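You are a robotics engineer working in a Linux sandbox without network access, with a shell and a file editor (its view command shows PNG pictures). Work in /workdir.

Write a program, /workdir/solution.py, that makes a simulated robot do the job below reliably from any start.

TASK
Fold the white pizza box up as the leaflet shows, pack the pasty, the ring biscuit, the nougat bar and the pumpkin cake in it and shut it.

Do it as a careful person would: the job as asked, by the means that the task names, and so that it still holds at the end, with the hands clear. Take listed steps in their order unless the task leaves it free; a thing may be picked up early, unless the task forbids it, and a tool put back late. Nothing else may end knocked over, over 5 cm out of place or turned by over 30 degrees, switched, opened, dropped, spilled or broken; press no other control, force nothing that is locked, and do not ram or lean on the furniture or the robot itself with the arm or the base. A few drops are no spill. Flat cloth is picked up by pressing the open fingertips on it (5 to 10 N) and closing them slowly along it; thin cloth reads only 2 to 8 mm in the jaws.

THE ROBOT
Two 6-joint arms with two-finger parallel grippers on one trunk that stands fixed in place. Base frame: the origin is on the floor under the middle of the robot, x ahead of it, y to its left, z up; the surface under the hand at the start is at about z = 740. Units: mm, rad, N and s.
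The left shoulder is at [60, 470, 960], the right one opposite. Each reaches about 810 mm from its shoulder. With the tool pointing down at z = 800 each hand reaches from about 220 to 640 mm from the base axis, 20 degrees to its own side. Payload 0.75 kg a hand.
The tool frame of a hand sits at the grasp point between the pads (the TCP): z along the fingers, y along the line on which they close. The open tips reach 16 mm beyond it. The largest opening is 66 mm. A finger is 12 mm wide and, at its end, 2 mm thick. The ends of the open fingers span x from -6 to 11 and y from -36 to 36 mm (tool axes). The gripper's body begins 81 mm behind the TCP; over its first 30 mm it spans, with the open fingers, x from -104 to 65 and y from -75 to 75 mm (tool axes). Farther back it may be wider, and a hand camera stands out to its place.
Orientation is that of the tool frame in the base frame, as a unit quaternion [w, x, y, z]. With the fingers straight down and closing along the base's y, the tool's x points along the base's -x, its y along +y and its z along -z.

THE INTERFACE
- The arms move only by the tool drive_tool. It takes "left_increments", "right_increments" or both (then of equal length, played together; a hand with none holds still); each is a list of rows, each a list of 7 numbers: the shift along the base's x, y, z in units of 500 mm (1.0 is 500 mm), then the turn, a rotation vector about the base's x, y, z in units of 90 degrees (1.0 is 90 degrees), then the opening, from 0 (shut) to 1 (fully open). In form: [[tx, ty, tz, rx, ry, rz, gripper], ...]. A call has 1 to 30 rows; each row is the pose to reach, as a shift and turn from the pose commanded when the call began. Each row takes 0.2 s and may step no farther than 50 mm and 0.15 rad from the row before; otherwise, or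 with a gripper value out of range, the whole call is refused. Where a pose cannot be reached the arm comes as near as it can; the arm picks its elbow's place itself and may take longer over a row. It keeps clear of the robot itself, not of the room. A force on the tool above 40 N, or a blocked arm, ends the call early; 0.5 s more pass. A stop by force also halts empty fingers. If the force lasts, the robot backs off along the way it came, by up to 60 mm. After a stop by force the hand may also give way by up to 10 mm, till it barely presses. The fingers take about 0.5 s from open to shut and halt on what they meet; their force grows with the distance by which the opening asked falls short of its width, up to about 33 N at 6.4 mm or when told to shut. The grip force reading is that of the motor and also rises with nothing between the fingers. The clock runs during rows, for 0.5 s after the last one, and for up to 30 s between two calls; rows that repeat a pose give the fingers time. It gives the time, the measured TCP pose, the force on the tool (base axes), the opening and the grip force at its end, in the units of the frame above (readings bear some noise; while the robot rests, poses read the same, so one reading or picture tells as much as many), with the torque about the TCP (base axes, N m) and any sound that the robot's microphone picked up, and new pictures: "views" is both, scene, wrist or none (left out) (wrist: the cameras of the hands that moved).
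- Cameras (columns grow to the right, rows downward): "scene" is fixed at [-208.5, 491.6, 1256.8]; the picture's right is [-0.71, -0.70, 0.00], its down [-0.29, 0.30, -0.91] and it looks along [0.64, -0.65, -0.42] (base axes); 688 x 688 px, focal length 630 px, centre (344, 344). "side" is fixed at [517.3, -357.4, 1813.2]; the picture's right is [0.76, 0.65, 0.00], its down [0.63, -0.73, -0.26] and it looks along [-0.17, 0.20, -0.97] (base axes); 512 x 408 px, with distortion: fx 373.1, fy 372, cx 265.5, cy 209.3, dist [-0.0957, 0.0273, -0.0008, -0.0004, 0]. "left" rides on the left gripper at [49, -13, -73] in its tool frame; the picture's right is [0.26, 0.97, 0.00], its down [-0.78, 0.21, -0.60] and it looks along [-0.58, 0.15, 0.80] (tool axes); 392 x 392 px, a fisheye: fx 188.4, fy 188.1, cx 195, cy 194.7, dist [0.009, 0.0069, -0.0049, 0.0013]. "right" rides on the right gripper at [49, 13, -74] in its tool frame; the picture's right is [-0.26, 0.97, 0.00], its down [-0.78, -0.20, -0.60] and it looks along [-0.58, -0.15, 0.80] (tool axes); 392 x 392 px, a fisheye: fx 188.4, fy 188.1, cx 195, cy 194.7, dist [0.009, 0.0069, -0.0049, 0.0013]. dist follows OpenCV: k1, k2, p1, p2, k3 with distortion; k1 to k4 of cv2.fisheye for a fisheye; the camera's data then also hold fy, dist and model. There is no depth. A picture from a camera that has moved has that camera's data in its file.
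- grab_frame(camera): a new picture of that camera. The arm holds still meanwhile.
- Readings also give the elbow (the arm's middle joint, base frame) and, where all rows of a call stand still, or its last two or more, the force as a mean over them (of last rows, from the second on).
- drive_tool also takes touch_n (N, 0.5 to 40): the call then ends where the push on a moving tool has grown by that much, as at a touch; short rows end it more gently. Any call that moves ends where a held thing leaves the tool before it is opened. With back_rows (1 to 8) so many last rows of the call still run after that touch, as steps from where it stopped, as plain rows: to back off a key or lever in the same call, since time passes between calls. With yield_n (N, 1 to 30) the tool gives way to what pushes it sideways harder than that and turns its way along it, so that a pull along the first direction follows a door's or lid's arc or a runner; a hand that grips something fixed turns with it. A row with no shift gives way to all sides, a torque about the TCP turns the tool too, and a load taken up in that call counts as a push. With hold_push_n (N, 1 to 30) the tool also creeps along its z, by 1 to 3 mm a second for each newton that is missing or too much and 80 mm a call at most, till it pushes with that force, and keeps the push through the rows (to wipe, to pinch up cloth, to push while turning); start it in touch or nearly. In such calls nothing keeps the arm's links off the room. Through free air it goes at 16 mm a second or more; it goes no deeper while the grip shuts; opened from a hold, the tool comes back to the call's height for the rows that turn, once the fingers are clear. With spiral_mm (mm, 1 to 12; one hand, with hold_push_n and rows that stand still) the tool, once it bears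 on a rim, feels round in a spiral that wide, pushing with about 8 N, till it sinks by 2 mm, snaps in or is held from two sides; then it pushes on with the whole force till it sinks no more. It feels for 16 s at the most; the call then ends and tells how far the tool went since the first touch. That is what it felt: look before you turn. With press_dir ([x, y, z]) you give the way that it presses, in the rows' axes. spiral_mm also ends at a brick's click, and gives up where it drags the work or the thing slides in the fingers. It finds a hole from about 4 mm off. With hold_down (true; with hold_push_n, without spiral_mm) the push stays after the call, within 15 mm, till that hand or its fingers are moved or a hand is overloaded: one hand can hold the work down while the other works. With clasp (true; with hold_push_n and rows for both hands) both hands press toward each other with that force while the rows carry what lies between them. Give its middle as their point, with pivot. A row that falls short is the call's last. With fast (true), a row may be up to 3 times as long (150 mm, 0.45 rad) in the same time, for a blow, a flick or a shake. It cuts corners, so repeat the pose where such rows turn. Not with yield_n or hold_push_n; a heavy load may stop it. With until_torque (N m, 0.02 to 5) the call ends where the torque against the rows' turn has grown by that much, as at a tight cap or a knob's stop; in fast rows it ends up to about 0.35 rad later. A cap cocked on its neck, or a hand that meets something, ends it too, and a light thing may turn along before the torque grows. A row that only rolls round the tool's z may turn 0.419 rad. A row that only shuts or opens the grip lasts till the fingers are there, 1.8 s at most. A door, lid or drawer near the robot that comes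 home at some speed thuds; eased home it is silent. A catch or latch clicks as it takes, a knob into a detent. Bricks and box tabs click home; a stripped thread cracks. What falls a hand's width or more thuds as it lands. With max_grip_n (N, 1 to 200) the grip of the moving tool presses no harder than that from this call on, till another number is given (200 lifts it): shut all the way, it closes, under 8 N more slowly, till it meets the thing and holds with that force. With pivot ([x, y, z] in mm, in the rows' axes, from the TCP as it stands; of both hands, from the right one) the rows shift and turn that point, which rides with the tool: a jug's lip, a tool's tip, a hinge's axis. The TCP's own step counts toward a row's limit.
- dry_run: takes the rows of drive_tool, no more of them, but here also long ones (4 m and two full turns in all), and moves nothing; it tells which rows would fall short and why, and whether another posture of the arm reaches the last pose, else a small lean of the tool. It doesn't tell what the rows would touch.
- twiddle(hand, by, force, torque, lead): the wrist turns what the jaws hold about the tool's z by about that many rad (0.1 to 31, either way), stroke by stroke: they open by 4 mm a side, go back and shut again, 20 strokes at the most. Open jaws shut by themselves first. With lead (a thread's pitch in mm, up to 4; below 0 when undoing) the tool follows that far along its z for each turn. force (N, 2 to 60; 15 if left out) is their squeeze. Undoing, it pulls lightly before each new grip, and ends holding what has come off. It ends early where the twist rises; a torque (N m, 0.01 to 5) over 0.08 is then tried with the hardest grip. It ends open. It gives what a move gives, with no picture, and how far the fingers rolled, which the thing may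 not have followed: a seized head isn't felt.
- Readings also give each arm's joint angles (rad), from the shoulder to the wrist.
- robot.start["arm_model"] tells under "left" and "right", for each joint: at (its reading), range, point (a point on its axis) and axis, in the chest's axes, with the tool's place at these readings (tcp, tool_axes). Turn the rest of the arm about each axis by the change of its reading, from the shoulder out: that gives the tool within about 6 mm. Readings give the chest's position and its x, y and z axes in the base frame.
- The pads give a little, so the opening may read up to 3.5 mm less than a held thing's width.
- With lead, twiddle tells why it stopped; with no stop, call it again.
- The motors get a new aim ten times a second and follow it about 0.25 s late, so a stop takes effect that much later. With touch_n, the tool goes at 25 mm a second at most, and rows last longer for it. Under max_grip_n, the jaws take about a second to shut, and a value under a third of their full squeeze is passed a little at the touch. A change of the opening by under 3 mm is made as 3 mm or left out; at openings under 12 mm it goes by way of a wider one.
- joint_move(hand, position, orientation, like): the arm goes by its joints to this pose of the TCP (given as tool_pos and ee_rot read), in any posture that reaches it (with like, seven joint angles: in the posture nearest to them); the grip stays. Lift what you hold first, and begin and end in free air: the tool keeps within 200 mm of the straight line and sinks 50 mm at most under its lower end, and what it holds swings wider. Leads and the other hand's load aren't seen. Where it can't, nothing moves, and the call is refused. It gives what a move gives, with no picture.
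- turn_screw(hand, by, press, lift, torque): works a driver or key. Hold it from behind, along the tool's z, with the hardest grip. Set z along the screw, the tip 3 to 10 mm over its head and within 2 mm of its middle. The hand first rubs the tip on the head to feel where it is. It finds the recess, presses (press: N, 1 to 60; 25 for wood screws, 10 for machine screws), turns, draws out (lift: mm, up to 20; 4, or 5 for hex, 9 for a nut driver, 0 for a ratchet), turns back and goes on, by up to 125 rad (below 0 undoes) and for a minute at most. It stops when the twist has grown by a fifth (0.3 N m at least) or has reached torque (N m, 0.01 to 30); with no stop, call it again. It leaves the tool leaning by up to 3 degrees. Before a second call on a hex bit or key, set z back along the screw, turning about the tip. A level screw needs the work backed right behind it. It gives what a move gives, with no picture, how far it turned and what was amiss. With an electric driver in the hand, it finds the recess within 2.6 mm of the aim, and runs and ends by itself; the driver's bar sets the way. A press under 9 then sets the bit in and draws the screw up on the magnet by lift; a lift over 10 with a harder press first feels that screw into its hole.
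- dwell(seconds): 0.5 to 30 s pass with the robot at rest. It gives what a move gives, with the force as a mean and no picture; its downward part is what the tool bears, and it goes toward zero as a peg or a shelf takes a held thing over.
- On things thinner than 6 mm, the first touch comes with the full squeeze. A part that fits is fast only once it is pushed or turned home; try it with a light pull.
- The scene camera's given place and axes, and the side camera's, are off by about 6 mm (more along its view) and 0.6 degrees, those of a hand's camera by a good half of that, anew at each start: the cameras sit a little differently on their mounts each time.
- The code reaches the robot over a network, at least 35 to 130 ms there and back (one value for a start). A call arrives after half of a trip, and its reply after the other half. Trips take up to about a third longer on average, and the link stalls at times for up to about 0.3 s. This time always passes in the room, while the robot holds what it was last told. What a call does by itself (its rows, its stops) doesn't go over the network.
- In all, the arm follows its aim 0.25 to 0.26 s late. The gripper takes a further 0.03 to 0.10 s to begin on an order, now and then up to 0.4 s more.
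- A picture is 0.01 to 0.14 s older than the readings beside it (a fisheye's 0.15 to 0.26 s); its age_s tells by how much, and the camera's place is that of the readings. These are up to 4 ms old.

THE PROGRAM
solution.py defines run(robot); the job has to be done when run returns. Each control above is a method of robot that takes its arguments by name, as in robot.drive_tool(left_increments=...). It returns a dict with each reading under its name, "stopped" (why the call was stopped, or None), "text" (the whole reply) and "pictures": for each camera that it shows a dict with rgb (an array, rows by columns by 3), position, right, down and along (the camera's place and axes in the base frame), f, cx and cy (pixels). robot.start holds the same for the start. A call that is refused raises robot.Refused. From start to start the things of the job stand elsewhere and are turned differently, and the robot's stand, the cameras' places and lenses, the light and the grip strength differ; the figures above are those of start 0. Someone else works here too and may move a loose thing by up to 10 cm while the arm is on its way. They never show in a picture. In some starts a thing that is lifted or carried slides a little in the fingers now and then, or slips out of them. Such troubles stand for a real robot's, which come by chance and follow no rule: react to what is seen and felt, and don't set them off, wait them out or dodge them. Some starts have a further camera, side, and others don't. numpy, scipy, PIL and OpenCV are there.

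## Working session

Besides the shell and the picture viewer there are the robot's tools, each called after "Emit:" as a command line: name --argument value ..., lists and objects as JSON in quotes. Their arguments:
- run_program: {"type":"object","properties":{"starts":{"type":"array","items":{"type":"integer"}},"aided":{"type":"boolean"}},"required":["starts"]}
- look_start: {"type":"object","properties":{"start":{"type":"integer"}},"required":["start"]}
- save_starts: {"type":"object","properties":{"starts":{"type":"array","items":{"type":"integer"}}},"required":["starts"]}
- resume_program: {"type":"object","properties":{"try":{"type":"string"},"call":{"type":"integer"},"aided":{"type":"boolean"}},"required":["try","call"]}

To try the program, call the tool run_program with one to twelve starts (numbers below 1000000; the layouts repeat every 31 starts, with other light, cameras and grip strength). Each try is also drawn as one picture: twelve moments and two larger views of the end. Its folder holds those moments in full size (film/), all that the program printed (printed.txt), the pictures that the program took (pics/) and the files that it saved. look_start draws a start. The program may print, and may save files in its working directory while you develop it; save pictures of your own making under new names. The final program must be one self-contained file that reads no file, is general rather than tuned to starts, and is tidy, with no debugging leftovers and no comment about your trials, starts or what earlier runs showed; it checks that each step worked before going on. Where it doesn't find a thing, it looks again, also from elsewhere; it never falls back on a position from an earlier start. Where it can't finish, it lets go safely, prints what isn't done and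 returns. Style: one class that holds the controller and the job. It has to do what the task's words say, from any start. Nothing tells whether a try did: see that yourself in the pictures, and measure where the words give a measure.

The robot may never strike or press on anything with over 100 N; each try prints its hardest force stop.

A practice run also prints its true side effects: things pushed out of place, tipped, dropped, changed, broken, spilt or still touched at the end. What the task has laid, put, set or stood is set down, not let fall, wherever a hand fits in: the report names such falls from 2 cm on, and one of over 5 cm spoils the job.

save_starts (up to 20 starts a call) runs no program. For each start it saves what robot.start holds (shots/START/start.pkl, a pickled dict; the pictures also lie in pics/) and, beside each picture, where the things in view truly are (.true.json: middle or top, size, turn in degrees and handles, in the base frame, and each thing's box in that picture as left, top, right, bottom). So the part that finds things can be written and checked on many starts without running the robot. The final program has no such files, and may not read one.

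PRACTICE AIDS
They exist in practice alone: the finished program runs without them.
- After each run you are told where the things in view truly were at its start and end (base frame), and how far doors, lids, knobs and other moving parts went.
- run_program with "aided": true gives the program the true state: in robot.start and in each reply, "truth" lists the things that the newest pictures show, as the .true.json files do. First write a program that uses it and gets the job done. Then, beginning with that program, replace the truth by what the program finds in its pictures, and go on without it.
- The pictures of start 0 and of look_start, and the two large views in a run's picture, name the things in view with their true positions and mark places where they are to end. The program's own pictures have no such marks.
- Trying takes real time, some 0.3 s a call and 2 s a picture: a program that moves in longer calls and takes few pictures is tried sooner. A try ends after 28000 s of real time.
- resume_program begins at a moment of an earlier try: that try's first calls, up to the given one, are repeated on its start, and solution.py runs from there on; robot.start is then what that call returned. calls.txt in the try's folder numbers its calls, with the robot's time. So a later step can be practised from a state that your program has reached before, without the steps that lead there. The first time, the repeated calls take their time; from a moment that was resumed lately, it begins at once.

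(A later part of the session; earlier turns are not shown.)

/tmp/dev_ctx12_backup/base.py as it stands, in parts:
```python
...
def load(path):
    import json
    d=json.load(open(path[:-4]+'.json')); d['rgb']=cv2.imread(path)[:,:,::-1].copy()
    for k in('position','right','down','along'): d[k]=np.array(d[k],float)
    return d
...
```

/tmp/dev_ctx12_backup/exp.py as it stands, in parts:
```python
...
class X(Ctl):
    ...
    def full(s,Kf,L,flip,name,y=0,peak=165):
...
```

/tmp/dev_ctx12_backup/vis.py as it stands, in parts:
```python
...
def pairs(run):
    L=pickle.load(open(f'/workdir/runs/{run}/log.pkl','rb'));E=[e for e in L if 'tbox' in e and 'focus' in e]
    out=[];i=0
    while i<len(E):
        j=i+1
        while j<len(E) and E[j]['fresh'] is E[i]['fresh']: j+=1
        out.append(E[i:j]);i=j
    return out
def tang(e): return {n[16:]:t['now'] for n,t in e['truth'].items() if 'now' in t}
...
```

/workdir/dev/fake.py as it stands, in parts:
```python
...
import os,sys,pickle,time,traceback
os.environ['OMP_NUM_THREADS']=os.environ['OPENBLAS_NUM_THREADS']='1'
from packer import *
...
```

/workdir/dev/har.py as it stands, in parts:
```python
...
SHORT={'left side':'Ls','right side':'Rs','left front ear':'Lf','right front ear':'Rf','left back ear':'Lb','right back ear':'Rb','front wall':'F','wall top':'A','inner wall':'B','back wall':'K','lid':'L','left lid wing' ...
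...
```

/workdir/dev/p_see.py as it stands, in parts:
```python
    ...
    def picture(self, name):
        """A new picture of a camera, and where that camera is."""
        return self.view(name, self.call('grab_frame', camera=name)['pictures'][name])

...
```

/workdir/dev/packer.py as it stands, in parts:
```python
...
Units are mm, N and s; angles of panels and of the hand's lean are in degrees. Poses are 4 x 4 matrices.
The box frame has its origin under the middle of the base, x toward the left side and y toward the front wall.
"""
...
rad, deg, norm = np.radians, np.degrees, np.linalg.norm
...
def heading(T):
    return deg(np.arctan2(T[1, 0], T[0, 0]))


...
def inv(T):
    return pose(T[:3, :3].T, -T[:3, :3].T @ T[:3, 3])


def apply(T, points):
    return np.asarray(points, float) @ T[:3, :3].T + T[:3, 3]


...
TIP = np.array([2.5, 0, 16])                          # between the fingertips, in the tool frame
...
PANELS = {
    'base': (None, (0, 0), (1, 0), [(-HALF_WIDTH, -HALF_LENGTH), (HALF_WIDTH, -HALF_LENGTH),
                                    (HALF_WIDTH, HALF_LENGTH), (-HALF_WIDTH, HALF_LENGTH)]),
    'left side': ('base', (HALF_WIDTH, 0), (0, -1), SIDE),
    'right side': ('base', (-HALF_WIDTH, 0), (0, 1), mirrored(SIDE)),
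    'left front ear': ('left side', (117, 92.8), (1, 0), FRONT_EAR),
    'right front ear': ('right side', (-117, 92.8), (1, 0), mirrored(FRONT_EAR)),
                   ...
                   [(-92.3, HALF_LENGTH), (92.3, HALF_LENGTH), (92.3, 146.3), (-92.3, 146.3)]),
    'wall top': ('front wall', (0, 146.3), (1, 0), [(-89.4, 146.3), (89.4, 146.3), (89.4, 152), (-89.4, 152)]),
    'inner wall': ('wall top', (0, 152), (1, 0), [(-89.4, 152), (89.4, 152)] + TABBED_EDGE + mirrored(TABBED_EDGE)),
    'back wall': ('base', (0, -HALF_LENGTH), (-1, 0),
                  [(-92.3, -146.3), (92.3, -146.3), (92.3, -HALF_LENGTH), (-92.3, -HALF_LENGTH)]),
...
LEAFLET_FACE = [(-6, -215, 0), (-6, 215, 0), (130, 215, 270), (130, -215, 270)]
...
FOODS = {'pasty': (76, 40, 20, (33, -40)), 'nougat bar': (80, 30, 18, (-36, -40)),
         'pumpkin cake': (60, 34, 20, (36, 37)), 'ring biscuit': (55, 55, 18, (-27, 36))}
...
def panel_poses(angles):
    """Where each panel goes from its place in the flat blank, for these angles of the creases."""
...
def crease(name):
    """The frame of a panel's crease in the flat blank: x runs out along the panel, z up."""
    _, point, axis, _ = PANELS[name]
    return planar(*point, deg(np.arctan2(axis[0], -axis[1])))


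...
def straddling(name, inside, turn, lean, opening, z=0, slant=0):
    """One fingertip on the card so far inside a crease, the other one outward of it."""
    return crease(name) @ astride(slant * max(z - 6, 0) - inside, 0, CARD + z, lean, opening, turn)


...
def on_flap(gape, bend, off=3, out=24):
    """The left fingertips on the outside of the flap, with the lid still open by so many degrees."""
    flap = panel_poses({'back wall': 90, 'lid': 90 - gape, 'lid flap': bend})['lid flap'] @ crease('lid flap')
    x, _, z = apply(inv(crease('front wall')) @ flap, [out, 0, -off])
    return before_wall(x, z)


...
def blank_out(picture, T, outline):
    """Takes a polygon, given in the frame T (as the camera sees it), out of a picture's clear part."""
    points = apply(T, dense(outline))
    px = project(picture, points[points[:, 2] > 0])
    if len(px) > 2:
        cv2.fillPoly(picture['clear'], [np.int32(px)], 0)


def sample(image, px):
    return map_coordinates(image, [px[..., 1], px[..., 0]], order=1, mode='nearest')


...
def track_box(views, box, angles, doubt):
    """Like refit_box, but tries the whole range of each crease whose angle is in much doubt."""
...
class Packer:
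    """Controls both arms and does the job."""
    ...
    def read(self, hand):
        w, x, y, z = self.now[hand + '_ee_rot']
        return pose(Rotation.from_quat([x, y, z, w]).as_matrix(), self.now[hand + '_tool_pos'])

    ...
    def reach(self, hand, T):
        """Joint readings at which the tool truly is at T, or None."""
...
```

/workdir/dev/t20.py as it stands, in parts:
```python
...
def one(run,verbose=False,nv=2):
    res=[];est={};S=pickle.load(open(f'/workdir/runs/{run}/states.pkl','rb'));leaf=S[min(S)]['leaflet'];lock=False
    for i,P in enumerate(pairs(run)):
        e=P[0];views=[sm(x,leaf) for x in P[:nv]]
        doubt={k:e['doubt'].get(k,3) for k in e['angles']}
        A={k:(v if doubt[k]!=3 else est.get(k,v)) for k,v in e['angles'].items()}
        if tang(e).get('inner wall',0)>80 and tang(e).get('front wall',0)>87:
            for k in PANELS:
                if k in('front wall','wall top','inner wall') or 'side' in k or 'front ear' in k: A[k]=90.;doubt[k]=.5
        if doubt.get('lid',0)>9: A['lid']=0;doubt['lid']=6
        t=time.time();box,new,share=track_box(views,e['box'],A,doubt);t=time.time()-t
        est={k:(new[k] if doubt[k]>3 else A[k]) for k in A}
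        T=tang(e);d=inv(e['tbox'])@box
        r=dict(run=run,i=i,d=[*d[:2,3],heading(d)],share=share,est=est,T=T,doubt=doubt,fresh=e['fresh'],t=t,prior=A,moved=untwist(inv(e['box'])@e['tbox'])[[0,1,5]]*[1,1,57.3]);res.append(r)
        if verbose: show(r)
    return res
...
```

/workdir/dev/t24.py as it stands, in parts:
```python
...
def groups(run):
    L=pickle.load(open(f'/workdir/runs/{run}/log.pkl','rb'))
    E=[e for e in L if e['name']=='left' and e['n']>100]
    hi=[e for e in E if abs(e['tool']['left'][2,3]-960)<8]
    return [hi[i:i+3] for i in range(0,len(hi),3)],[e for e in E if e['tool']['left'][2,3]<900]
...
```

View /tmp/a.png

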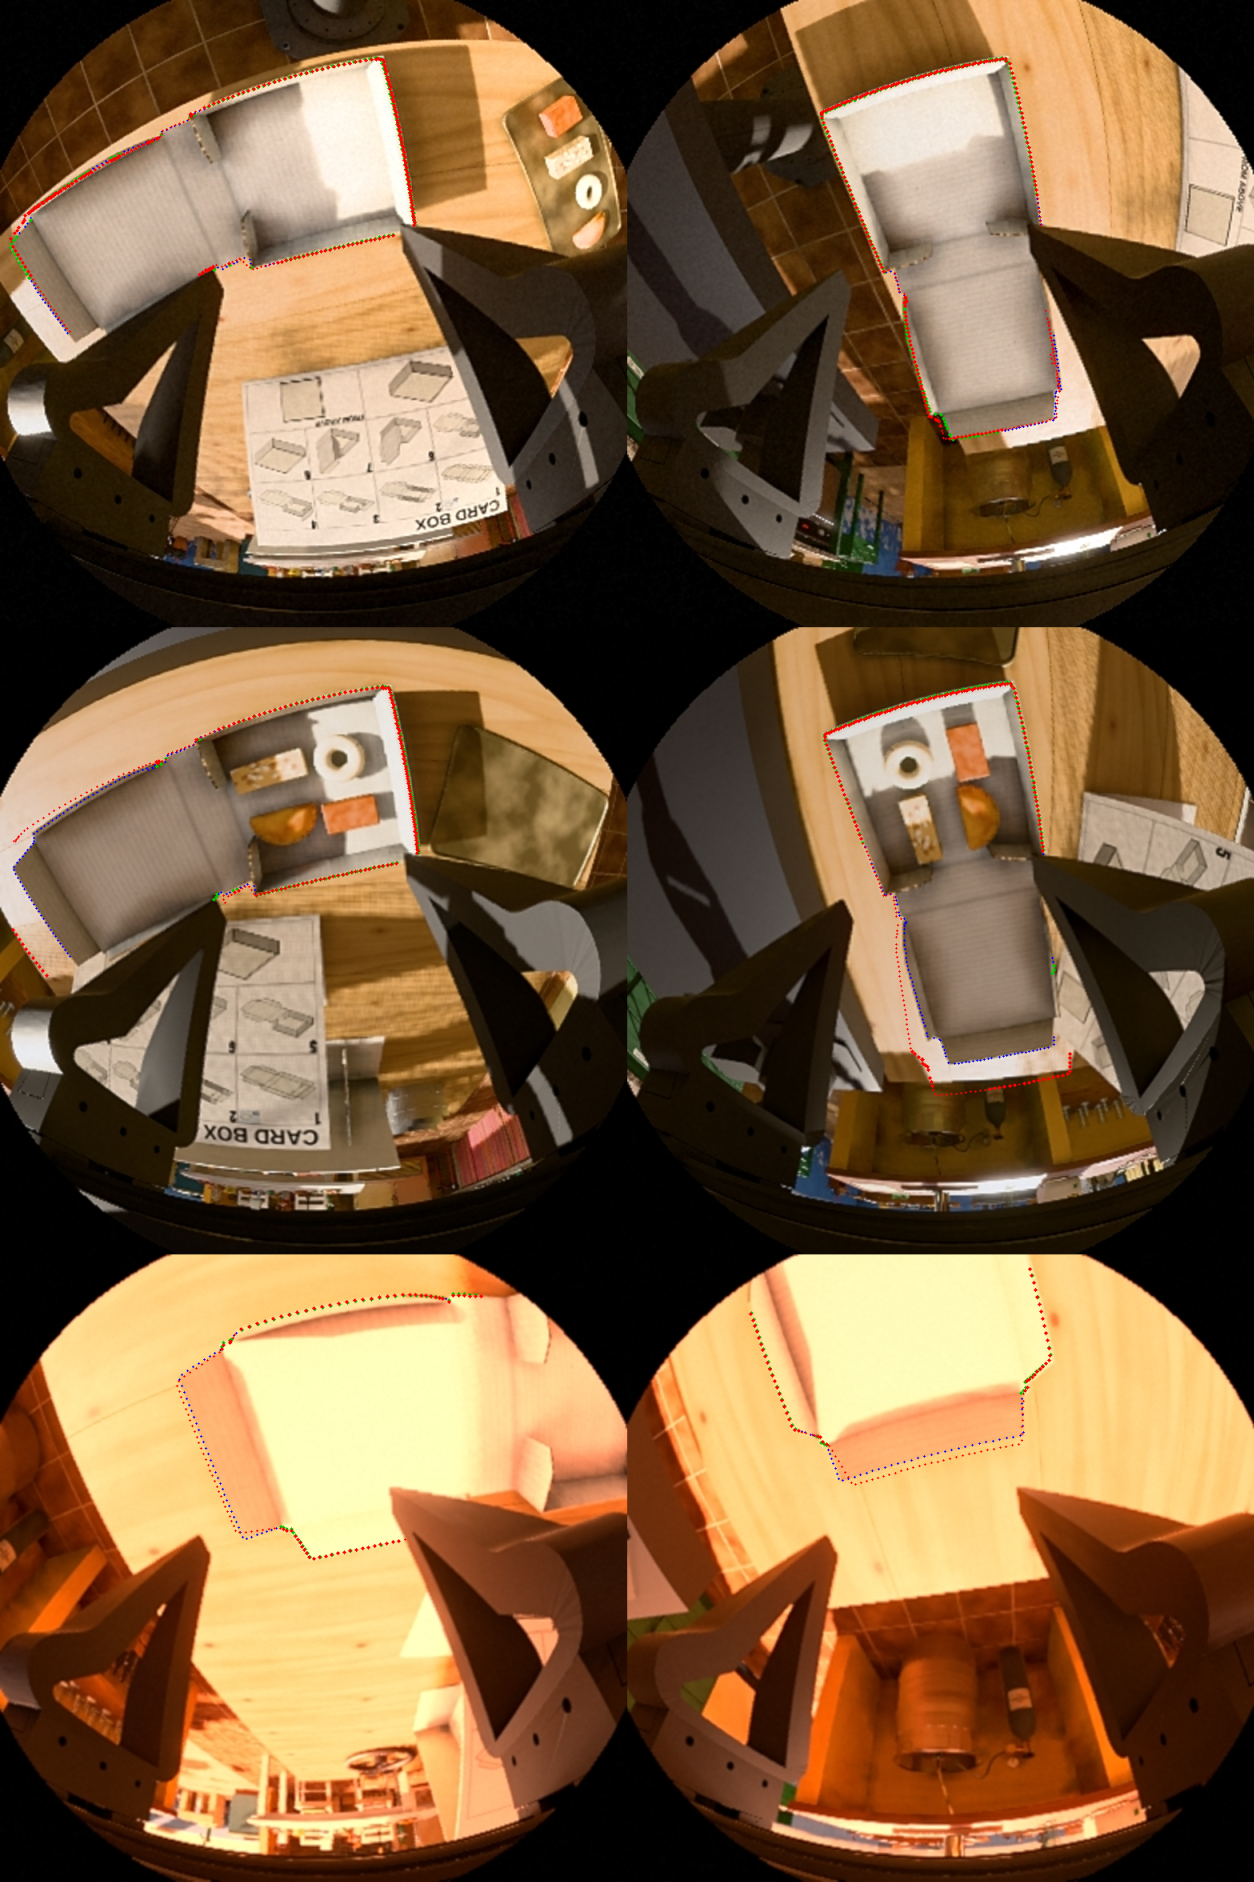

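```bash
cd /workdir/dev; cat vis.py; cat t21.py; ls ../runs | grep -E "^09[1-7]"
```

```text
from har import *
import pickle,glob
def pairs(run):
    L=pickle.load(open(f'/workdir/runs/{run}/log.pkl','rb'));E=[e for e in L if 'tbox' in e and 'focus' in e]
    out=[];i=0
    while i<len(E):
        j=i+1
        while j<len(E) and E[j]['fresh'] is E[i]['fresh']: j+=1
        out.append(E[i:j]);i=j
    return out
def tang(e): return {n[16:]:t['now'] for n,t in e['truth'].items() if 'now' in t}
def draw(e,box,A):
    im=cv2.resize(np.ascontiguousarray(e['p']['rgb']),None,fx=1,fy=1)
    _,_,px,_=silhouette(e['p'],inv(e['cam'])@box,A)
    for x,y in px: im[int(y+.5),int(x+.5)]=(255,0,0)
    return im
if __name__=='__main__':
    P=pairs('094_start1');print(len(P))
    ims=[draw(P[i][0],P[i][0]['tbox'],tang(P[i][0])) for i in np.linspace(2,len(P)-1,12).astype(int)]
    cv2.imwrite('/tmp/m.png',np.vstack([np.hstack(ims[i:i+4]) for i in (0,4,8)])[...,::-1])
from t20 import *
R=pickle.load(open('/tmp/R.pkl','rb'))
D=np.array([r['d'] for r in R]);print(len(R),'box abs err pct',np.percentile(np.abs(D),[50,90,98],axis=0).round(2).tolist(),'t',np.mean([r['t'] for r in R]))
for k,v in SHORT.items():
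    E=np.array([(r['T'][k],r['est'][k]-r['T'][k]) for r in R if r['doubt'].get(k,0)>3 and 'white pizza box '+k in r['fresh']])
    if len(E): print(v,len(E),'err pct',np.percentile(E[:,1],[0,10,50,90,100]).round(1),[f'{a:.0f}:{b:+.0f}' for a,b in E if abs(b)>5][:14])
for r in R:
    if max(np.abs(r['d'])*[1,1,3])>3.2: print(r['run'],r['i'],np.round(r['d'],1),'moved',r['moved'],f"{r['share']:.2f}",[SHORT[k] for k in r['est'] if r['doubt'][k]>3],'K' in [SHORT[k] for k in r['est']])
print('share',np.percentile([r['share'] for r in R],[0,1,5,20,50]))
print('moved',np.percentile(np.abs([r['moved'] for r in R]),[50,90,98,100],axis=0))
091_start1
091_start11
091_start13
091_start30
092_start1
092_start11
092_start17
092_start3
092_start30
093_start1
093_start11
093_start17
093_start22
093_start30
093_start5
093_start8
094_start1
094_start13
094_start22
094_start24
094_start30
094_start5
094_start7
094_start8
095_start310
095_start312
095_start313
095_start316
095_start319
095_start320
095_start323
095_start334
096_start310
097_start310
097_start312
097_start313
097_start316
097_start319
097_start320
097_start323
097_start334
```

```bash
cd /workdir/dev; cat > t31.py <<'E'
import sys,os
os.environ['OMP_NUM_THREADS']=os.environ['OPENBLAS_NUM_THREADS']='1'
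from vis import *
import packer
cv2.setNumThreads(1)
RUNS=['093_start1','093_start11','093_start17','093_start30','093_start5','094_start1','094_start30','094_start5','094_start7','094_start8']+[f'097_start{s}' for s in (310,312,313,319,320,323,334)]
def cases(run):
    f=f'/tmp/cases_{run}.pkl'
    if os.path.exists(f): return pickle.load(open(f,'rb'))
    out=[];S=pickle.load(open(f'/workdir/runs/{run}/states.pkl','rb'));leaf=S[min(S)]['leaflet'];prev={};rng=np.random.default_rng(0)
    for i,P in enumerate(pairs(run)):
        e=P[0];T=tang(e);A={};D={}
        for k,v in e['angles'].items():
            d=e['doubt'].get(k,3)
            if len(P)>2 and d==20: d=15 if abs(T.get(k,0)-prev.get(k,0))>7 else 3
            A[k],D[k]=(v,d) if d>3 else (T.get(k,0)+rng.normal(0,2),3)
        if T.get('inner wall',0)>80 and T.get('front wall',0)>87:
            for k in PANELS:
                if k in('front wall','wall top','inner wall') or 'side' in k or 'front ear' in k: A[k]=90.;D[k]=.5
        if D.get('lid',0)>9 and A['lid']<20: A['lid']=0;D['lid']=6
        V=[]
        for x in P[:2]:
            p=dict(x['p'],clear=x['p']['clear'].copy());blank_out(p,inv(x['cam'])@leaf,LEAFLET_FACE);V.append((p,x['cam']))
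        prev=T;out.append(dict(run=run,i=i,n=P[-1]['n'],views=V,box=e['box'],A=A,D=D,T=T,tbox=e['tbox'],fresh=e['fresh']))
    pickle.dump(out,open(f,'wb'));return out
def smooth(V): return [(dict(p,smooth=cv2.GaussianBlur(np.float32(p['rgb']),(0,0),0.7)),c) for p,c in V]
def one(run):
    res=[]
    for c in cases(run):
        if not any(d>3 for d in c['D'].values()) and 'back wall' not in c['A'] and c['i']%3: continue
        box,new,share=packer.track_box(smooth(c['views']),c['box'],c['A'],c['D']);d=inv(c['tbox'])@box
        res.append(dict({k:v for k,v in c.items() if k!='views'},d=[*d[:2,3],heading(d)],share=share,est=new))
    return res
def report(R,full=True):
    D=np.array([r['d'] for r in R]);print(len(R),'box',np.percentile(np.abs(D),[50,90,98],axis=0).round(2).tolist(),'share',np.percentile([r['share'] for r in R],[0,1,5,20,50]).round(2).tolist())
    for v in('s','F','A','K','w','P'):
        E=np.array([(r['T'][k],r['est'][k]-r['T'][k],int(r['run'].split('start')[1])) for r in R for k in r['D'] if SHORT[k][-1]==v and r['D'][k]>3 and 'white pizza box '+k in r['fresh']])
        print(v,len(E),np.percentile(E[:,1],[0,10,50,90,100]).round(1),'rms %.1f'%np.sqrt((E[:,1]**2).mean()),*[f'{s:.0f}/{a:.0f}:{b:+.0f}' for a,b,s in E if abs(b)>6][:14*full])
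    print(*[f"{r['run'][1:3]}/{r['run'][9:]}:{r['n']}{np.round(r['d'],1)}" for r in R if max(np.abs(r['d'])*[1,1,3])>4][:12])
def ev(full=True):
    from multiprocessing import Pool
    with Pool(2) as p: R=sum(p.map(one,RUNS,1),[])
    pickle.dump(R,open('/tmp/R.pkl','wb'));report(R,full)
if __name__=='__main__': ev()
E
time python t31.py
```

```text
764 box [[0.52, 0.52, 0.11], [1.64, 1.46, 0.33], [2.48, 2.45, 0.46]] share [0.1, 0.49, 0.66, 0.81, 0.9]
s 226 [-3.  -2.1 -0.9  0.9  3.6] rms 1.4
F 46 [-11.5  -7.3  -3.8   2.5  16.2] rms 5.6 1/23:-12 1/36:-6 30/39:-8 5/28:-7 5/37:-6 1/37:-8 5/34:-9 8/36:-7 323/23:+12 323/23:+16 334/32:-8
A 72 [-6.3 -3.6 -0.9  0.7 63. ] rms 7.7 5/68:-6 323/34:+63
K 29 [-17.8  -7.3  -2.9   7.   10. ] rms 6.3 11/26:-18 1/27:-7 30/26:-7 7/28:-8 310/27:-6 310/82:+7 312/27:-6 313/82:+10 313/82:-8 319/29:-7 320/29:-7 320/82:+9 334/27:+8
w 126 [-35.   -6.3  -0.7   3.5  19.1] rms 8.0 11/9:-8 5/9:-6 7/22:+7 310/95:-33 310/89:-14 310/93:-33 310/89:-13 313/90:-15 313/94:-32 313/90:-14 320/96:-33 320/90:-13 320/96:-35 320/90:-12
P 54 [-24.5  -6.   -0.1   2.8  39.4] rms 11.4 30/98:-8 7/98:-8 8/97:-8 313/55:+16 313/48:+35 313/48:+37 313/48:+37 320/46:+39 334/36:-18 334/45:-25 334/68:-7
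93/17:813[ -1.8 -53.9   0.4] 94/1:400[-0.7 -9.2  0.2] 97/310:1001[-0.6 -5.   0.2] 97/310:1051[-0.6 -6.5  0.2] 97/313:1063[-13.1  -4.5  -0. ] 97/313:1069[ 0.3 -8.8 -0.1] 97/313:1106[-17.2  -3.1   0. ] 97/313:1112[ 0.2  8.  -0. ] 97/313:1151[-9.9 -4.9  0.1] 97/320:113[-4.  -0.4  0.6] 97/320:971[-1.2 -7.1  0.1] 97/334:468[ 0.5 -6.7 -0. ]
real	1m38.014s
user	3m3.683s
sys	0m2.364s
```

```bash
cd /workdir/dev; cat > t32.py <<'E'
from t31 import *
def make(W,DW,RO,TH=14):
    def card_edges(picture, px, normal, reach):
        s = np.arange(-reach - 4, reach + 4.01, 0.5)
        line = px[:, None] + normal[:, None] * s[None, :, None]
        r, g, b = (sample(picture['smooth'][..., i], line) for i in range(3))
        whiter = (b / (r + 8))[:, :-8] - (b / (r + 8))[:, 8:]
        fall, rise = b[:, 2:-6] - b[:, 6:-2], W * (g[:, 6:-2] - g[:, 2:-6])
        lit = fall * ((r[:, 8:] > 0.4 * r[:, :-8]) & (r[:, 8:] > 50) & (whiter > 0.06))
        shaded = rise * ((r[:, 8:] > RO) & (whiter > DW) & (r[:, :-8] > 70))
        score = np.maximum(lit, shaded) * (1 - 0.3 * np.abs(s[4:-4]) / reach)
        rows, best = np.arange(len(px))[:, None], 4 + np.argmax(score[:, 4:-4], 1)[:, None]
        near = np.arange(-3, 4)
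        step = np.where(lit[rows, best] >= shaded[rows, best], fall[rows, best + near], rise[rows, best + near])
        weight = np.maximum(step - 0.4 * step[:, 3:4], 0)
        offset = s[best[:, 0] + 4] + (weight * near * 0.5).sum(1) / (weight.sum(1) + 1e-6)
        return offset, score[rows, best][:, 0] > TH
    return card_edges
if __name__=='__main__':
  for a in [(0.7,-0.12,170),(1.0,-0.2,150)]:
    packer.card_edges=make(*a);print(a);ev()
E
time python t32.py
```

```text
(0.7, -0.12, 170)
764 box [[0.54, 0.52, 0.11], [1.61, 1.49, 0.33], [2.42, 2.3, 0.47]] share [0.13, 0.67, 0.76, 0.82, 0.9]
s 226 [-3.  -2.1 -0.8  1.2 15.6] rms 2.6 1/80:+16 1/82:+15 313/82:+16 323/81:+15 334/82:+13
F 46 [-11.6  -7.9  -3.3   2.6  16.2] rms 5.6 1/23:-12 1/36:-6 30/39:-8 5/28:-7 5/37:-6 1/37:-8 30/39:-6 5/34:-9 323/23:+12 323/23:+16 323/32:-10 334/32:-8
A 72 [-6.4 -3.4 -1.   1.4 67.4] rms 8.3 5/68:-6 323/34:+67 334/87:+10
K 29 [-7.7 -5.7 -1.9  6.  10. ] rms 4.7 310/82:+7 313/82:+10 313/82:-8 319/29:-6 320/82:+9
w 126 [-35.   -6.1  -0.2   4.   19.1] rms 8.0 11/9:-8 5/9:-6 7/22:+7 310/95:-33 310/89:-14 310/93:-33 310/89:-13 313/95:+7 313/90:-15 313/94:-32 313/90:-14 320/96:-33 320/90:-13 320/96:-35
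P 54 [-13.9  -2.5   0.2   4.9  39.4] rms 10.5 313/48:+35 313/48:+38 313/48:+37 320/46:+39 334/36:-14 334/68:-7
93/17:813[ -2.3 -63.4   0.5] 94/1:400[-0.8 -9.4  0.2] 97/310:1001[-0.7 -5.4  0.2] 97/310:1051[-0.6 -6.5  0.2] 97/313:1069[ 0.3 -8.8 -0.1] 97/313:1106[-17.2  -3.1   0. ] 97/313:1112[ 0.2  8.  -0. ] 97/313:1151[-6.3 -4.   0.2] 97/320:113[-4.  -0.4  0.6] 97/320:971[-1.2 -7.1  0.1] 97/320:1007[-8.2 -4.   0.2] 97/334:468[ 0.3 -6.7 -0.1]
(1.0, -0.2, 150)
764 box [[0.55, 0.51, 0.11], [1.54, 1.46, 0.33], [2.41, 2.71, 0.48]] share [0.13, 0.63, 0.75, 0.83, 0.9]
s 226 [-3.  -2.1 -0.7  1.4 22.2] rms 3.1 1/80:+15 1/82:+15 8/82:+7 310/83:+15 313/82:+16 320/80:+22 323/81:+15 334/82:+13
F 46 [-11.5  -6.6  -3.3   2.6  16.1] rms 5.6 1/23:-11 1/36:-6 30/39:-7 1/37:-7 30/39:-6 5/34:-9 323/23:+12 323/23:+16 334/10:+11 334/32:-8
A 72 [-6.5 -3.6 -0.6  2.2 67.4] rms 8.8 1/71:+18 5/68:-7 319/86:+10 323/86:+11 323/34:+67 334/87:+10
K 29 [-7.7 -5.2 -1.7  7.8  9.7] rms 4.9 310/82:+8 313/82:+10 313/82:-8 313/82:+9 320/82:+9
w 126 [-35.   -7.3   0.    4.2  27.3] rms 8.4 11/9:-8 11/96:+8 5/9:-6 5/96:+6 7/22:+7 310/95:+7 310/95:-33 310/89:-15 310/93:-32 310/89:-13 313/95:+7 313/90:-15 313/94:-32 313/90:-14
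P 54 [-13.1  -2.1   0.4   4.9  45.4] rms 11.0 30/74:+16 313/48:+34 313/48:+37 313/48:+37 320/46:+45 334/36:-13
93/17:813[ -2.4 -63.6   0.5] 94/1:400[-0.8 -9.6  0.2] 97/310:995[-5.4 -2.7  0.3] 97/310:1001[-0.6 -5.   0.2] 97/310:1045[-5.4 -1.8  0.3] 97/310:1051[-0.6 -6.9  0.2] 97/310:1097[-5.5 -2.3  0.4] 97/313:1063[-7.3 -5.2  0.1] 97/313:1069[ 0.3 -8.5 -0.1] 97/313:1106[-16.9  -2.8   0. ] 97/313:1112[ 0.2  8.  -0. ] 97/313:1151[-12.1  -8.7   0. ]
real	3m27.269s
user	6m28.:00s
sys	0m3.198s
```

```bash
cd /workdir/dev; python - <<'E'
import pickle,numpy as np
from har import SHORT
R=pickle.load(open('/tmp/R.pkl','rb'))
from collections import defaultdict
G=defaultdict(list)
for r in R:
    for k,d in r['D'].items():
        if d>9 and 'ear' not in k and 'white pizza box '+k in r['fresh'] and r['run'][:3]!='093': G[SHORT[k][-1],d].append((round(r['A'][k]),round(r['T'][k]-r['A'][k])))
for k in sorted(G):
    print(k,' '.join(f'{a}{b:+d}' for a,b in sorted(G[k])[::max(1,len(G[k])//28)]),'| range',min(b for a,b in G[k]),max(b for a,b in G[k]))
E
for s in 310 312 313 319 320 334; do sed -n '/== folding the front wall/,/== rolling/p' ../runs/097_start$s/full.txt | grep -E "^(loc|roll 48|roll [23]|swept|down|STOP)" | sed -E 's/^(down|roll|swept) ([0-9.]+)( rest [0-9]+)?.* (F[0-9-]+ A[0-9]+).*/\1 \2\3 \4/; s/^loc.* (F[0-9>]+).*/\1/; s/^loc.*//; s/^STOP.*/STOP/' | tr '\n' ';'; echo; done
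```

```text
('A', 15) 70-9 70-7 70-7 70-3 70-3 70-1 71-4 72-4 73-4 74-5 74-5 74-1 80-6 81-3 82-6 84+0 84+1 84+1 84+2 84+2 84+2 84+2 84+3 84+3 84+3 84+3 84+4 | range -9 4
('A', 18) 38-6 38-5 38-5 38-4 38-4 38-3 38-3 38-2 38-2 38-2 38-1 38-1 44+3 47-2 47+1 47+1 49-4 | range -6 3
('A', 20) 85-51 85+0 | range -51 0
('B', 25) 22+56 30-12 | range -12 56
('F', 15) 40+5 40+6 40+6 | range 5 6
('F', 18) 15-14 15-8 15-5 15-1 15+5 15+6 15+6 15+8 15+8 15+9 15+9 15+9 18-16 19+6 25+6 27+5 29+7 35+0 36+1 37-2 38-1 39-2 39+0 39+0 39+1 40+1 42-2 47-24 48-6 | range -24 9
('F', 20) 26+18 39-8 | range -8 18
('K', 15) 26+0 26+0 26+1 26+1 26+1 26+1 26+1 26+2 26+2 26+3 26+3 89-7 89-7 89-7 | range -7 3
('K', 20) 83-1 84-2 85-3 85-3 85-3 86-4 | range -4 -1
('L', 20) 54+3 54+4 55+3 55+3 57+1 67-9 | range -9 4
('L', 24) 90-32 90-32 90-32 90-32 90-32 90-32 90-32 90-32 90+3 90+4 90+4 | range -32 4
('L', 30) 40-23 40-23 | range -23 -23
('P', 15) 20+16 23+23 46+13 62-7 62+2 77-3 85-37 93+4 93+5 93+5 93+5 93+5 | range -37 23
('P', 18) 15-11 15-11 15-9 15-6 15-3 15+7 15+12 15+13 15+16 15+17 15+18 17+14 23+10 24+15 26+7 36+17 42+14 43+16 46+12 47+10 49+13 49+14 | range -11 18
('P', 20) 47-1 49-1 51-2 52+15 60+7 64-16 85-39 89-41 | range -41 15
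('s', 15) 72-6 75-6 76-7 76-6 76-6 76-6 76-5 76-5 76-4 76-2 76-1 76+0 76+1 76+3 76+3 76+3 76+4 76+4 76+5 76+5 76+5 76+5 76+5 76+5 76+5 76+5 76+6 76+6 76+6 76+7 76+7 76+8 76+8 76+8 79+1 79+2 79+5 | range -7 8
('s', 18) 15-14 15-13 15-12 15-12 15-10 15-9 15-8 15-6 15-4 15-3 15+0 15+10 17+8 17+10 18+6 18+9 21+7 22+8 23+8 25+7 27+4 31+1 39+8 40+10 41+6 42+5 42+8 43+4 44+6 46+6 46+8 47+5 47+8 | range -14 12
('s', 20) 23+7 27+7 81+0 82+0 84+0 84+0 | range 0 7
('w', 15) 75-6 75-4 75+0 76-7 76-6 76-4 76-2 76-2 76-1 76+2 77-5 77-3 77-1 78+1 81-6 81-4 81-2 91+2 91+2 91+2 91+3 91+4 91+4 91+4 91+4 91+4 91+4 91+4 91+5 91+5 91+5 91+5 91+5 91+5 91+5 91+6 91+6 91+6 | range -7 6
('w', 18) 15-15 15-15 15-15 15-15 15-15 15-15 15-14 15-13 15-11 15-11 15-10 15-9 15-7 15-7 15-6 15-6 15-5 15-4 15-4 15-3 15+7 15+16 15+16 15+17 15+17 15+18 15+20 16-8 16+1 16+15 16+16 16+17 19+14 19+15 19+19 21+18 22+15 22+19 23+13 24+13 24+15 26+12 28+14 32+21 37+16 47+8 47+9 47+9 48+10 49+10 49+11 | range -15 21
('w', 20) 46+47 61+29 63+32 66+29 67+29 69+6 70+20 74+15 75+15 77+13 82-6 83+7 91-1 95-5 100-6 109-15 | range -15 47
;down 10.3 rest 0 F0 A86;roll 48 F13 A114;F7>10;down 11.0 rest 10 F7 A86;STOP;roll 48 F61 A92;F30>27;down 15.9 rest 27 F30 A87;roll 37 F82 A79;F40>37;
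;down 10.3 rest 0 F0 A86;roll 48 F63 A93;F24>24;down 14.9 rest 24 F24 A86;roll 39 F83 A78;F41>40;
;down 10.3 rest 0 F0 A86;roll 48 F5 A118;F0>3;down 10.4 rest 3 F0 A86;roll 48 F7 A119;F2>4;down 10.4 rest 4 F2 A86;STOP;roll 48 F54 A90;F26>24;down 14.7 rest 24 F26 A87;F39>35;down 19.8 rest 35 F39 A77;swept 36.5 F83 A74;F46>43;
;down 10.3 rest 0 F0 A86;roll 48 F59 A94;F24>23;down 14.5 rest 23 F24 A87;F38>35;down 19.6 rest 35 F38 A78;swept 36.4 F82 A75;F45>42;
;down 10.3 rest 0 F0 A85;roll 48 F60 A93;F21>22;down 14.2 rest 22 F21 A86;F36>33;down 18.7 rest 33 F36 A81;roll 30 F85 A74;F42>38;
;down 10.3 rest 0 F0 A87;roll 48 F17 A114;F10>12;down 11.4 rest 12 F10 A87;roll 48 F65 A87;F32>25;down 15.1 rest 25 F32 A88;roll 38 F85 A77;F41>38;
```

```bash
cd /workdir; grep -B5 -A2 "F at" runs/097_start312/full.txt | grep -v landview | cut -c1-140; grep -B4 "F at" runs/097_start310/full.txt | grep -v landview | cut -c1-140; sed -n 80,84p runs/097_start310/calls.txt | cut -c1-300; python - <<'E'
import sys;sys.path.insert(0,'dev')
from har import *
S=pickle.load(open('runs/097_start310/states.pkl','rb'));d=S[55];c=Packer.__new__(Packer);c.__dict__.update(d)
for turn in(1,-1):
  for lean in (22,30,38,48): print(turn,lean,np.round(c.reach('right',c.box@straddling('left side',12,turn,lean,58)),2).tolist())
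E
```

```text
loc 76 [-0.6  0.5  0. ] 0.89 Ls12>12
down 12.3 rest 12 [-11.7  -0.9   2. ] [53.6 -1.3 -0.3] g 65.3 0.0 F [ 5.  4. 14.] Ls12 Rs0 Lf0 Rf0? Lb0 Rb0? box [ 309.  -187.5] 4
close 60.5 [-11.3  -0.7   2.1] [48.1 -1.   0.3] g 59.5 8.8 F [ 6.  3. 17.] Ls12 Rs0 Lf0 Rf0? Lb0 Rb0? box [ 308.8 -187.5] 4
roll 48 52.8 [-10.6  -1.3   3. ] [22.9 -1.1 40.3] g 50.2 3.2 F [-0. -0. 24.] Ls73 Rs0 Lf0 Rf0 Lb0 Rb0 box [ 308.8 -187.5] 4
STOP 86 row 2 (right hand): F at 40 N 
again 86 the right hand was held up
loc 94 [-0.2  0.3  0. ] 0.87 Ls34>35
down 11.7 rest 8 [-10.5   1.2   3.1] [54.6  0.6  1. ] g 65.1 0.0 F [ 6.  3. 11.] Ls7 Rs-0 Lf-0 Rf0? Lb0 Rb0? box [ 333.1 -266.5] -5
close 61.0 [-10.7   0.5   3. ] [50.   0.1  1.1] g 60.7 3.8 F [ 9.  2. 17.] Ls7 Rs0 Lf-0 Rf0? Lb0 Rb0? box [ 333.2 -266.6] -5
roll 48 54.5 [-10.6   0.2   4.1] [24.4  0.1 43.2] g 52.5 2.4 F [ 2.  1. 23.] Ls67 Rs0 Lf-0 Rf0 Lb0 Rb0? box [ 333.2 -266.6] -5
STOP 82 row 2 (right hand): F at 42 N 
80 183.7 s drive_tool
81 187.5 s drive_tool
82 188.3 s drive_tool
83 189.1 s joint_move
84 192.1 s drive_tool
1 22 [0.57, 0.49, 2.04, -0.62, 0.42, -0.34]
1 30 [0.62, 0.47, 2.13, -1.17, 0.39, 0.25]
1 38 [0.68, 0.48, 2.2, -1.63, 0.48, 0.76]
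1 48 [0.75, 0.52, 2.27, -1.93, 0.68, 1.12]
-1 22 [0.56, 0.48, 2.05, -0.62, 0.41, 2.8]
-1 30 [0.61, 0.47, 2.14, -1.19, 0.38, -2.88]
-1 38 [0.67, 0.48, 2.21, -1.66, 0.48, -2.36]
-1 48 [0.74, 0.52, 2.28, -1.95, 0.68, -2.0]
```

```bash
cd /workdir; python - <<'E'
import sys,re;sys.path.insert(0,'dev')
from har import *
for s in (310,312,313,319,320):
    txt=open(f'runs/097_start{s}/full.txt').read().split('== shutting')[1]
    for l in txt.split('\n'):
        m=re.match(r'(bent )?(\d+) \[([^\]]*)\].*F \[([^\]]*)\] K(\d+) L(\d+).* P(\d+)',l)
        w=re.match(r'swung \[([^\]]*)\] \[([^\]]*)\].* K(\d+) L(\d+)',l)
        if w: print(s,'swung',w[1].split(),w[3],w[4],end=' ')
        if m and m[1]:
            g=float(m[2]);x,_,z=map(float,m[3].split());K,L,P=map(float,m.groups()[4:])
            F=inv(crease('front wall'))@panel_poses({'back wall':K,'lid':L,'lid flap':P})['lid flap']@crease('lid flap')
            cmd=apply(inv(crease('front wall'))@on_flap(g,106),TIP)
            print('bent est',g,'true',180-K-L,'K',K,'P',P,'hinge',F[[0,2],3].round(),'tip',x,z,'cmd',cmd[[0,2]].round(),'in flap',apply(inv(F),[x,0,z])[[0,2]].round(1),'Fy',m[4].split()[1])
        if l.startswith('pressed'): print('    ',re.search(r'K\d+ L\d+',l)[0],re.search(r'P\d+',l)[0])
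E
```

```text
310 swung ['-45.7', '-0.7', '74.1'] 91 64 bent est 25.0 true 23.0 K 86.0 P 88.0 hinge [-26. 123.] tip -16.1 108.6 cmd [-18. 106.] in flap [17.4 -2.4] Fy 11.
     K91 L87 P26
310 swung ['-45.7', '-2.8', '72.9'] 89 67 bent est 25.0 true 23.0 K 85.0 P 79.0 hinge [-27. 123.] tip -15.8 109.6 cmd [-18. 106.] in flap [17.5 -1.2] Fy 10.
     K91 L87 P26
310 swung ['-45.8', '-2.8', '72.1'] 89 69 bent est 25.0 true 23.0 K 85.0 P 79.0 hinge [-27. 123.] tip -14.8 107.7 cmd [-18. 106.] in flap [19.7 -1. ] Fy 10.
     K91 L87 P24
312 swung ['-43.4', '2.7', '72.9'] 91 64 bent est 25.0 true 24.0 K 85.0 P 90.0 hinge [-28. 126.] tip -17.3 108.1 cmd [-18. 106.] in flap [20.8 -2.2] Fy 8.
     K91 L91 P88
313 swung ['-41.3', '1.3', '73.2'] 91 62 bent est 26.0 true 26.0 K 87.0 P 92.0 hinge [-29. 132.] tip -19.3 113.4 cmd [-19. 109.] in flap [20.9 -1. ] Fy 10.
     K91 L87 P28
313 swung ['-44.5', '-2.8', '73.'] 87 69 bent est 26.0 true 24.0 K 85.0 P 84.0 hinge [-28. 126.] tip -15.0 104.3 cmd [-19. 109.] in flap [25.5 -0.1] Fy 10.
     K91 L87 P29
313 swung ['-44.', '1.5', '72.4'] 86 71 bent est 25.0 true 24.0 K 85.0 P 76.0 hinge [-28. 126.] tip -14.6 106.3 cmd [-18. 106.] in flap [24.1  1.9] Fy 11.
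     K91 L87 P30
319 swung ['-45.9', '3.5', '75.5'] 91 63 bent est 25.0 true 21.0 K 86.0 P 86.0 hinge [-23. 117.] tip -16.2 107.9 cmd [-18. 106.] in flap [11.7 -2.4] Fy 11.
     K91 L91 P89
320 swung ['-46.2', '-0.3', '72.8'] 91 64 bent est 25.0 true 24.0 K 88.0 P 91.0 hinge [-25. 126.] tip -15.4 108.1 cmd [-18. 106.] in flap [20.6 -1.8] Fy 6.
     K91 L87 P27
320 swung ['-47.2', '-4.3', '70.4'] 90 67 bent est 24.0 true 22.0 K 86.0 P 87.0 hinge [-24. 120.] tip -12.3 98.9 cmd [-17. 103.] in flap [24.6 -1.9] Fy 7.
     K91 L87 P27
320 swung ['-45.4', '-0.4', '71.5'] 89 68 bent est 23.0 true 23.0 K 85.0 P 88.0 hinge [-27. 123.] tip -13.4 100.1 cmd [-16. 100.] in flap [26.6 -2.1] Fy 8.
     K90 L92 P89
```

```bash
cd /workdir; python - <<'E'
import sys,re,glob;sys.path.insert(0,'dev')
from har import *
for run in sorted(glob.glob('runs/09[347]_start*')):
    try: L=pickle.load(open(run+'/log.pkl','rb'))
    except Exception as e: continue
    out=[];last={}
    for e in L:
        for n in list(FOODS)+['baking sheet','box leaflet']:
            if n in e['truth']:
                c=np.array(e['truth'][n]['centre'][:2])
                if n in last and 8<norm(c-last[n]) and n not in [o[0] for o in out]: out.append((n,e['n'],int(norm(c-last[n]))))
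                last[n]=c
    b=[(e['n'],int(norm((e['box']-e['tbox'])[:2,3]))) for e in L if 'tbox' in e and norm((e['box']-e['tbox'])[:2,3])>16]
    print(run[5:],[(n[:4],i,d) for n,i,d in out if i<700 or (d<105 and n!='baking sheet')],b[::2])
import numpy as np
v=[(float(l.split()[2]),int(l.split()[1])) for f in glob.glob('runs/097*/full.txt') for l in open(f) if l.startswith('landview')]
print(len(v),sorted(v)[:25])
E
```

```text
093_start1 [('pump', 664, 341), ('noug', 676, 393), ('ring', 688, 297)] []
093_start11 [('past', 697, 112), ('noug', 697, 124), ('pump', 697, 130), ('ring', 697, 116), ('baki', 697, 119)] []
093_start17 [] [(811, 54)]
093_start22 [] []
093_start30 [] [(255, 16)]
093_start5 [] []
093_start8 [] [(233, 19)]
094_start1 [('pump', 692, 344)] []
094_start13 [] []
094_start22 [] []
094_start24 [] []
094_start30 [('past', 708, 45), ('noug', 708, 102), ('ring', 708, 76)] []
094_start5 [('past', 750, 50)] []
094_start7 [('past', 696, 360)] [(68, 16), (598, 16)]
094_start8 [] []
097_start310 [] []
097_start312 [] [(738, 16)]
097_start313 [] []
097_start316 [] []
097_start319 [] []
097_start320 [] []
097_start323 [] []
097_start334 [] [(987, 25), (1014, 23)]
248 [(0.33, 72), (0.37, 75), (0.38, 76), (0.38, 79), (0.41, 73), (0.64, 70), (0.65, 86), (0.68, 107), (0.73, 90), (0.73, 109), (0.74, 93), (0.75, 243), (0.77, 103), (0.77, 106), (0.77, 107), (0.78, 107), (0.78, 180), (0.79, 68), (0.79, 95), (0.79, 196), (0.8, 89), (0.81, 108), (0.81, 236), (0.81, 258), (0.82, 96)]
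```

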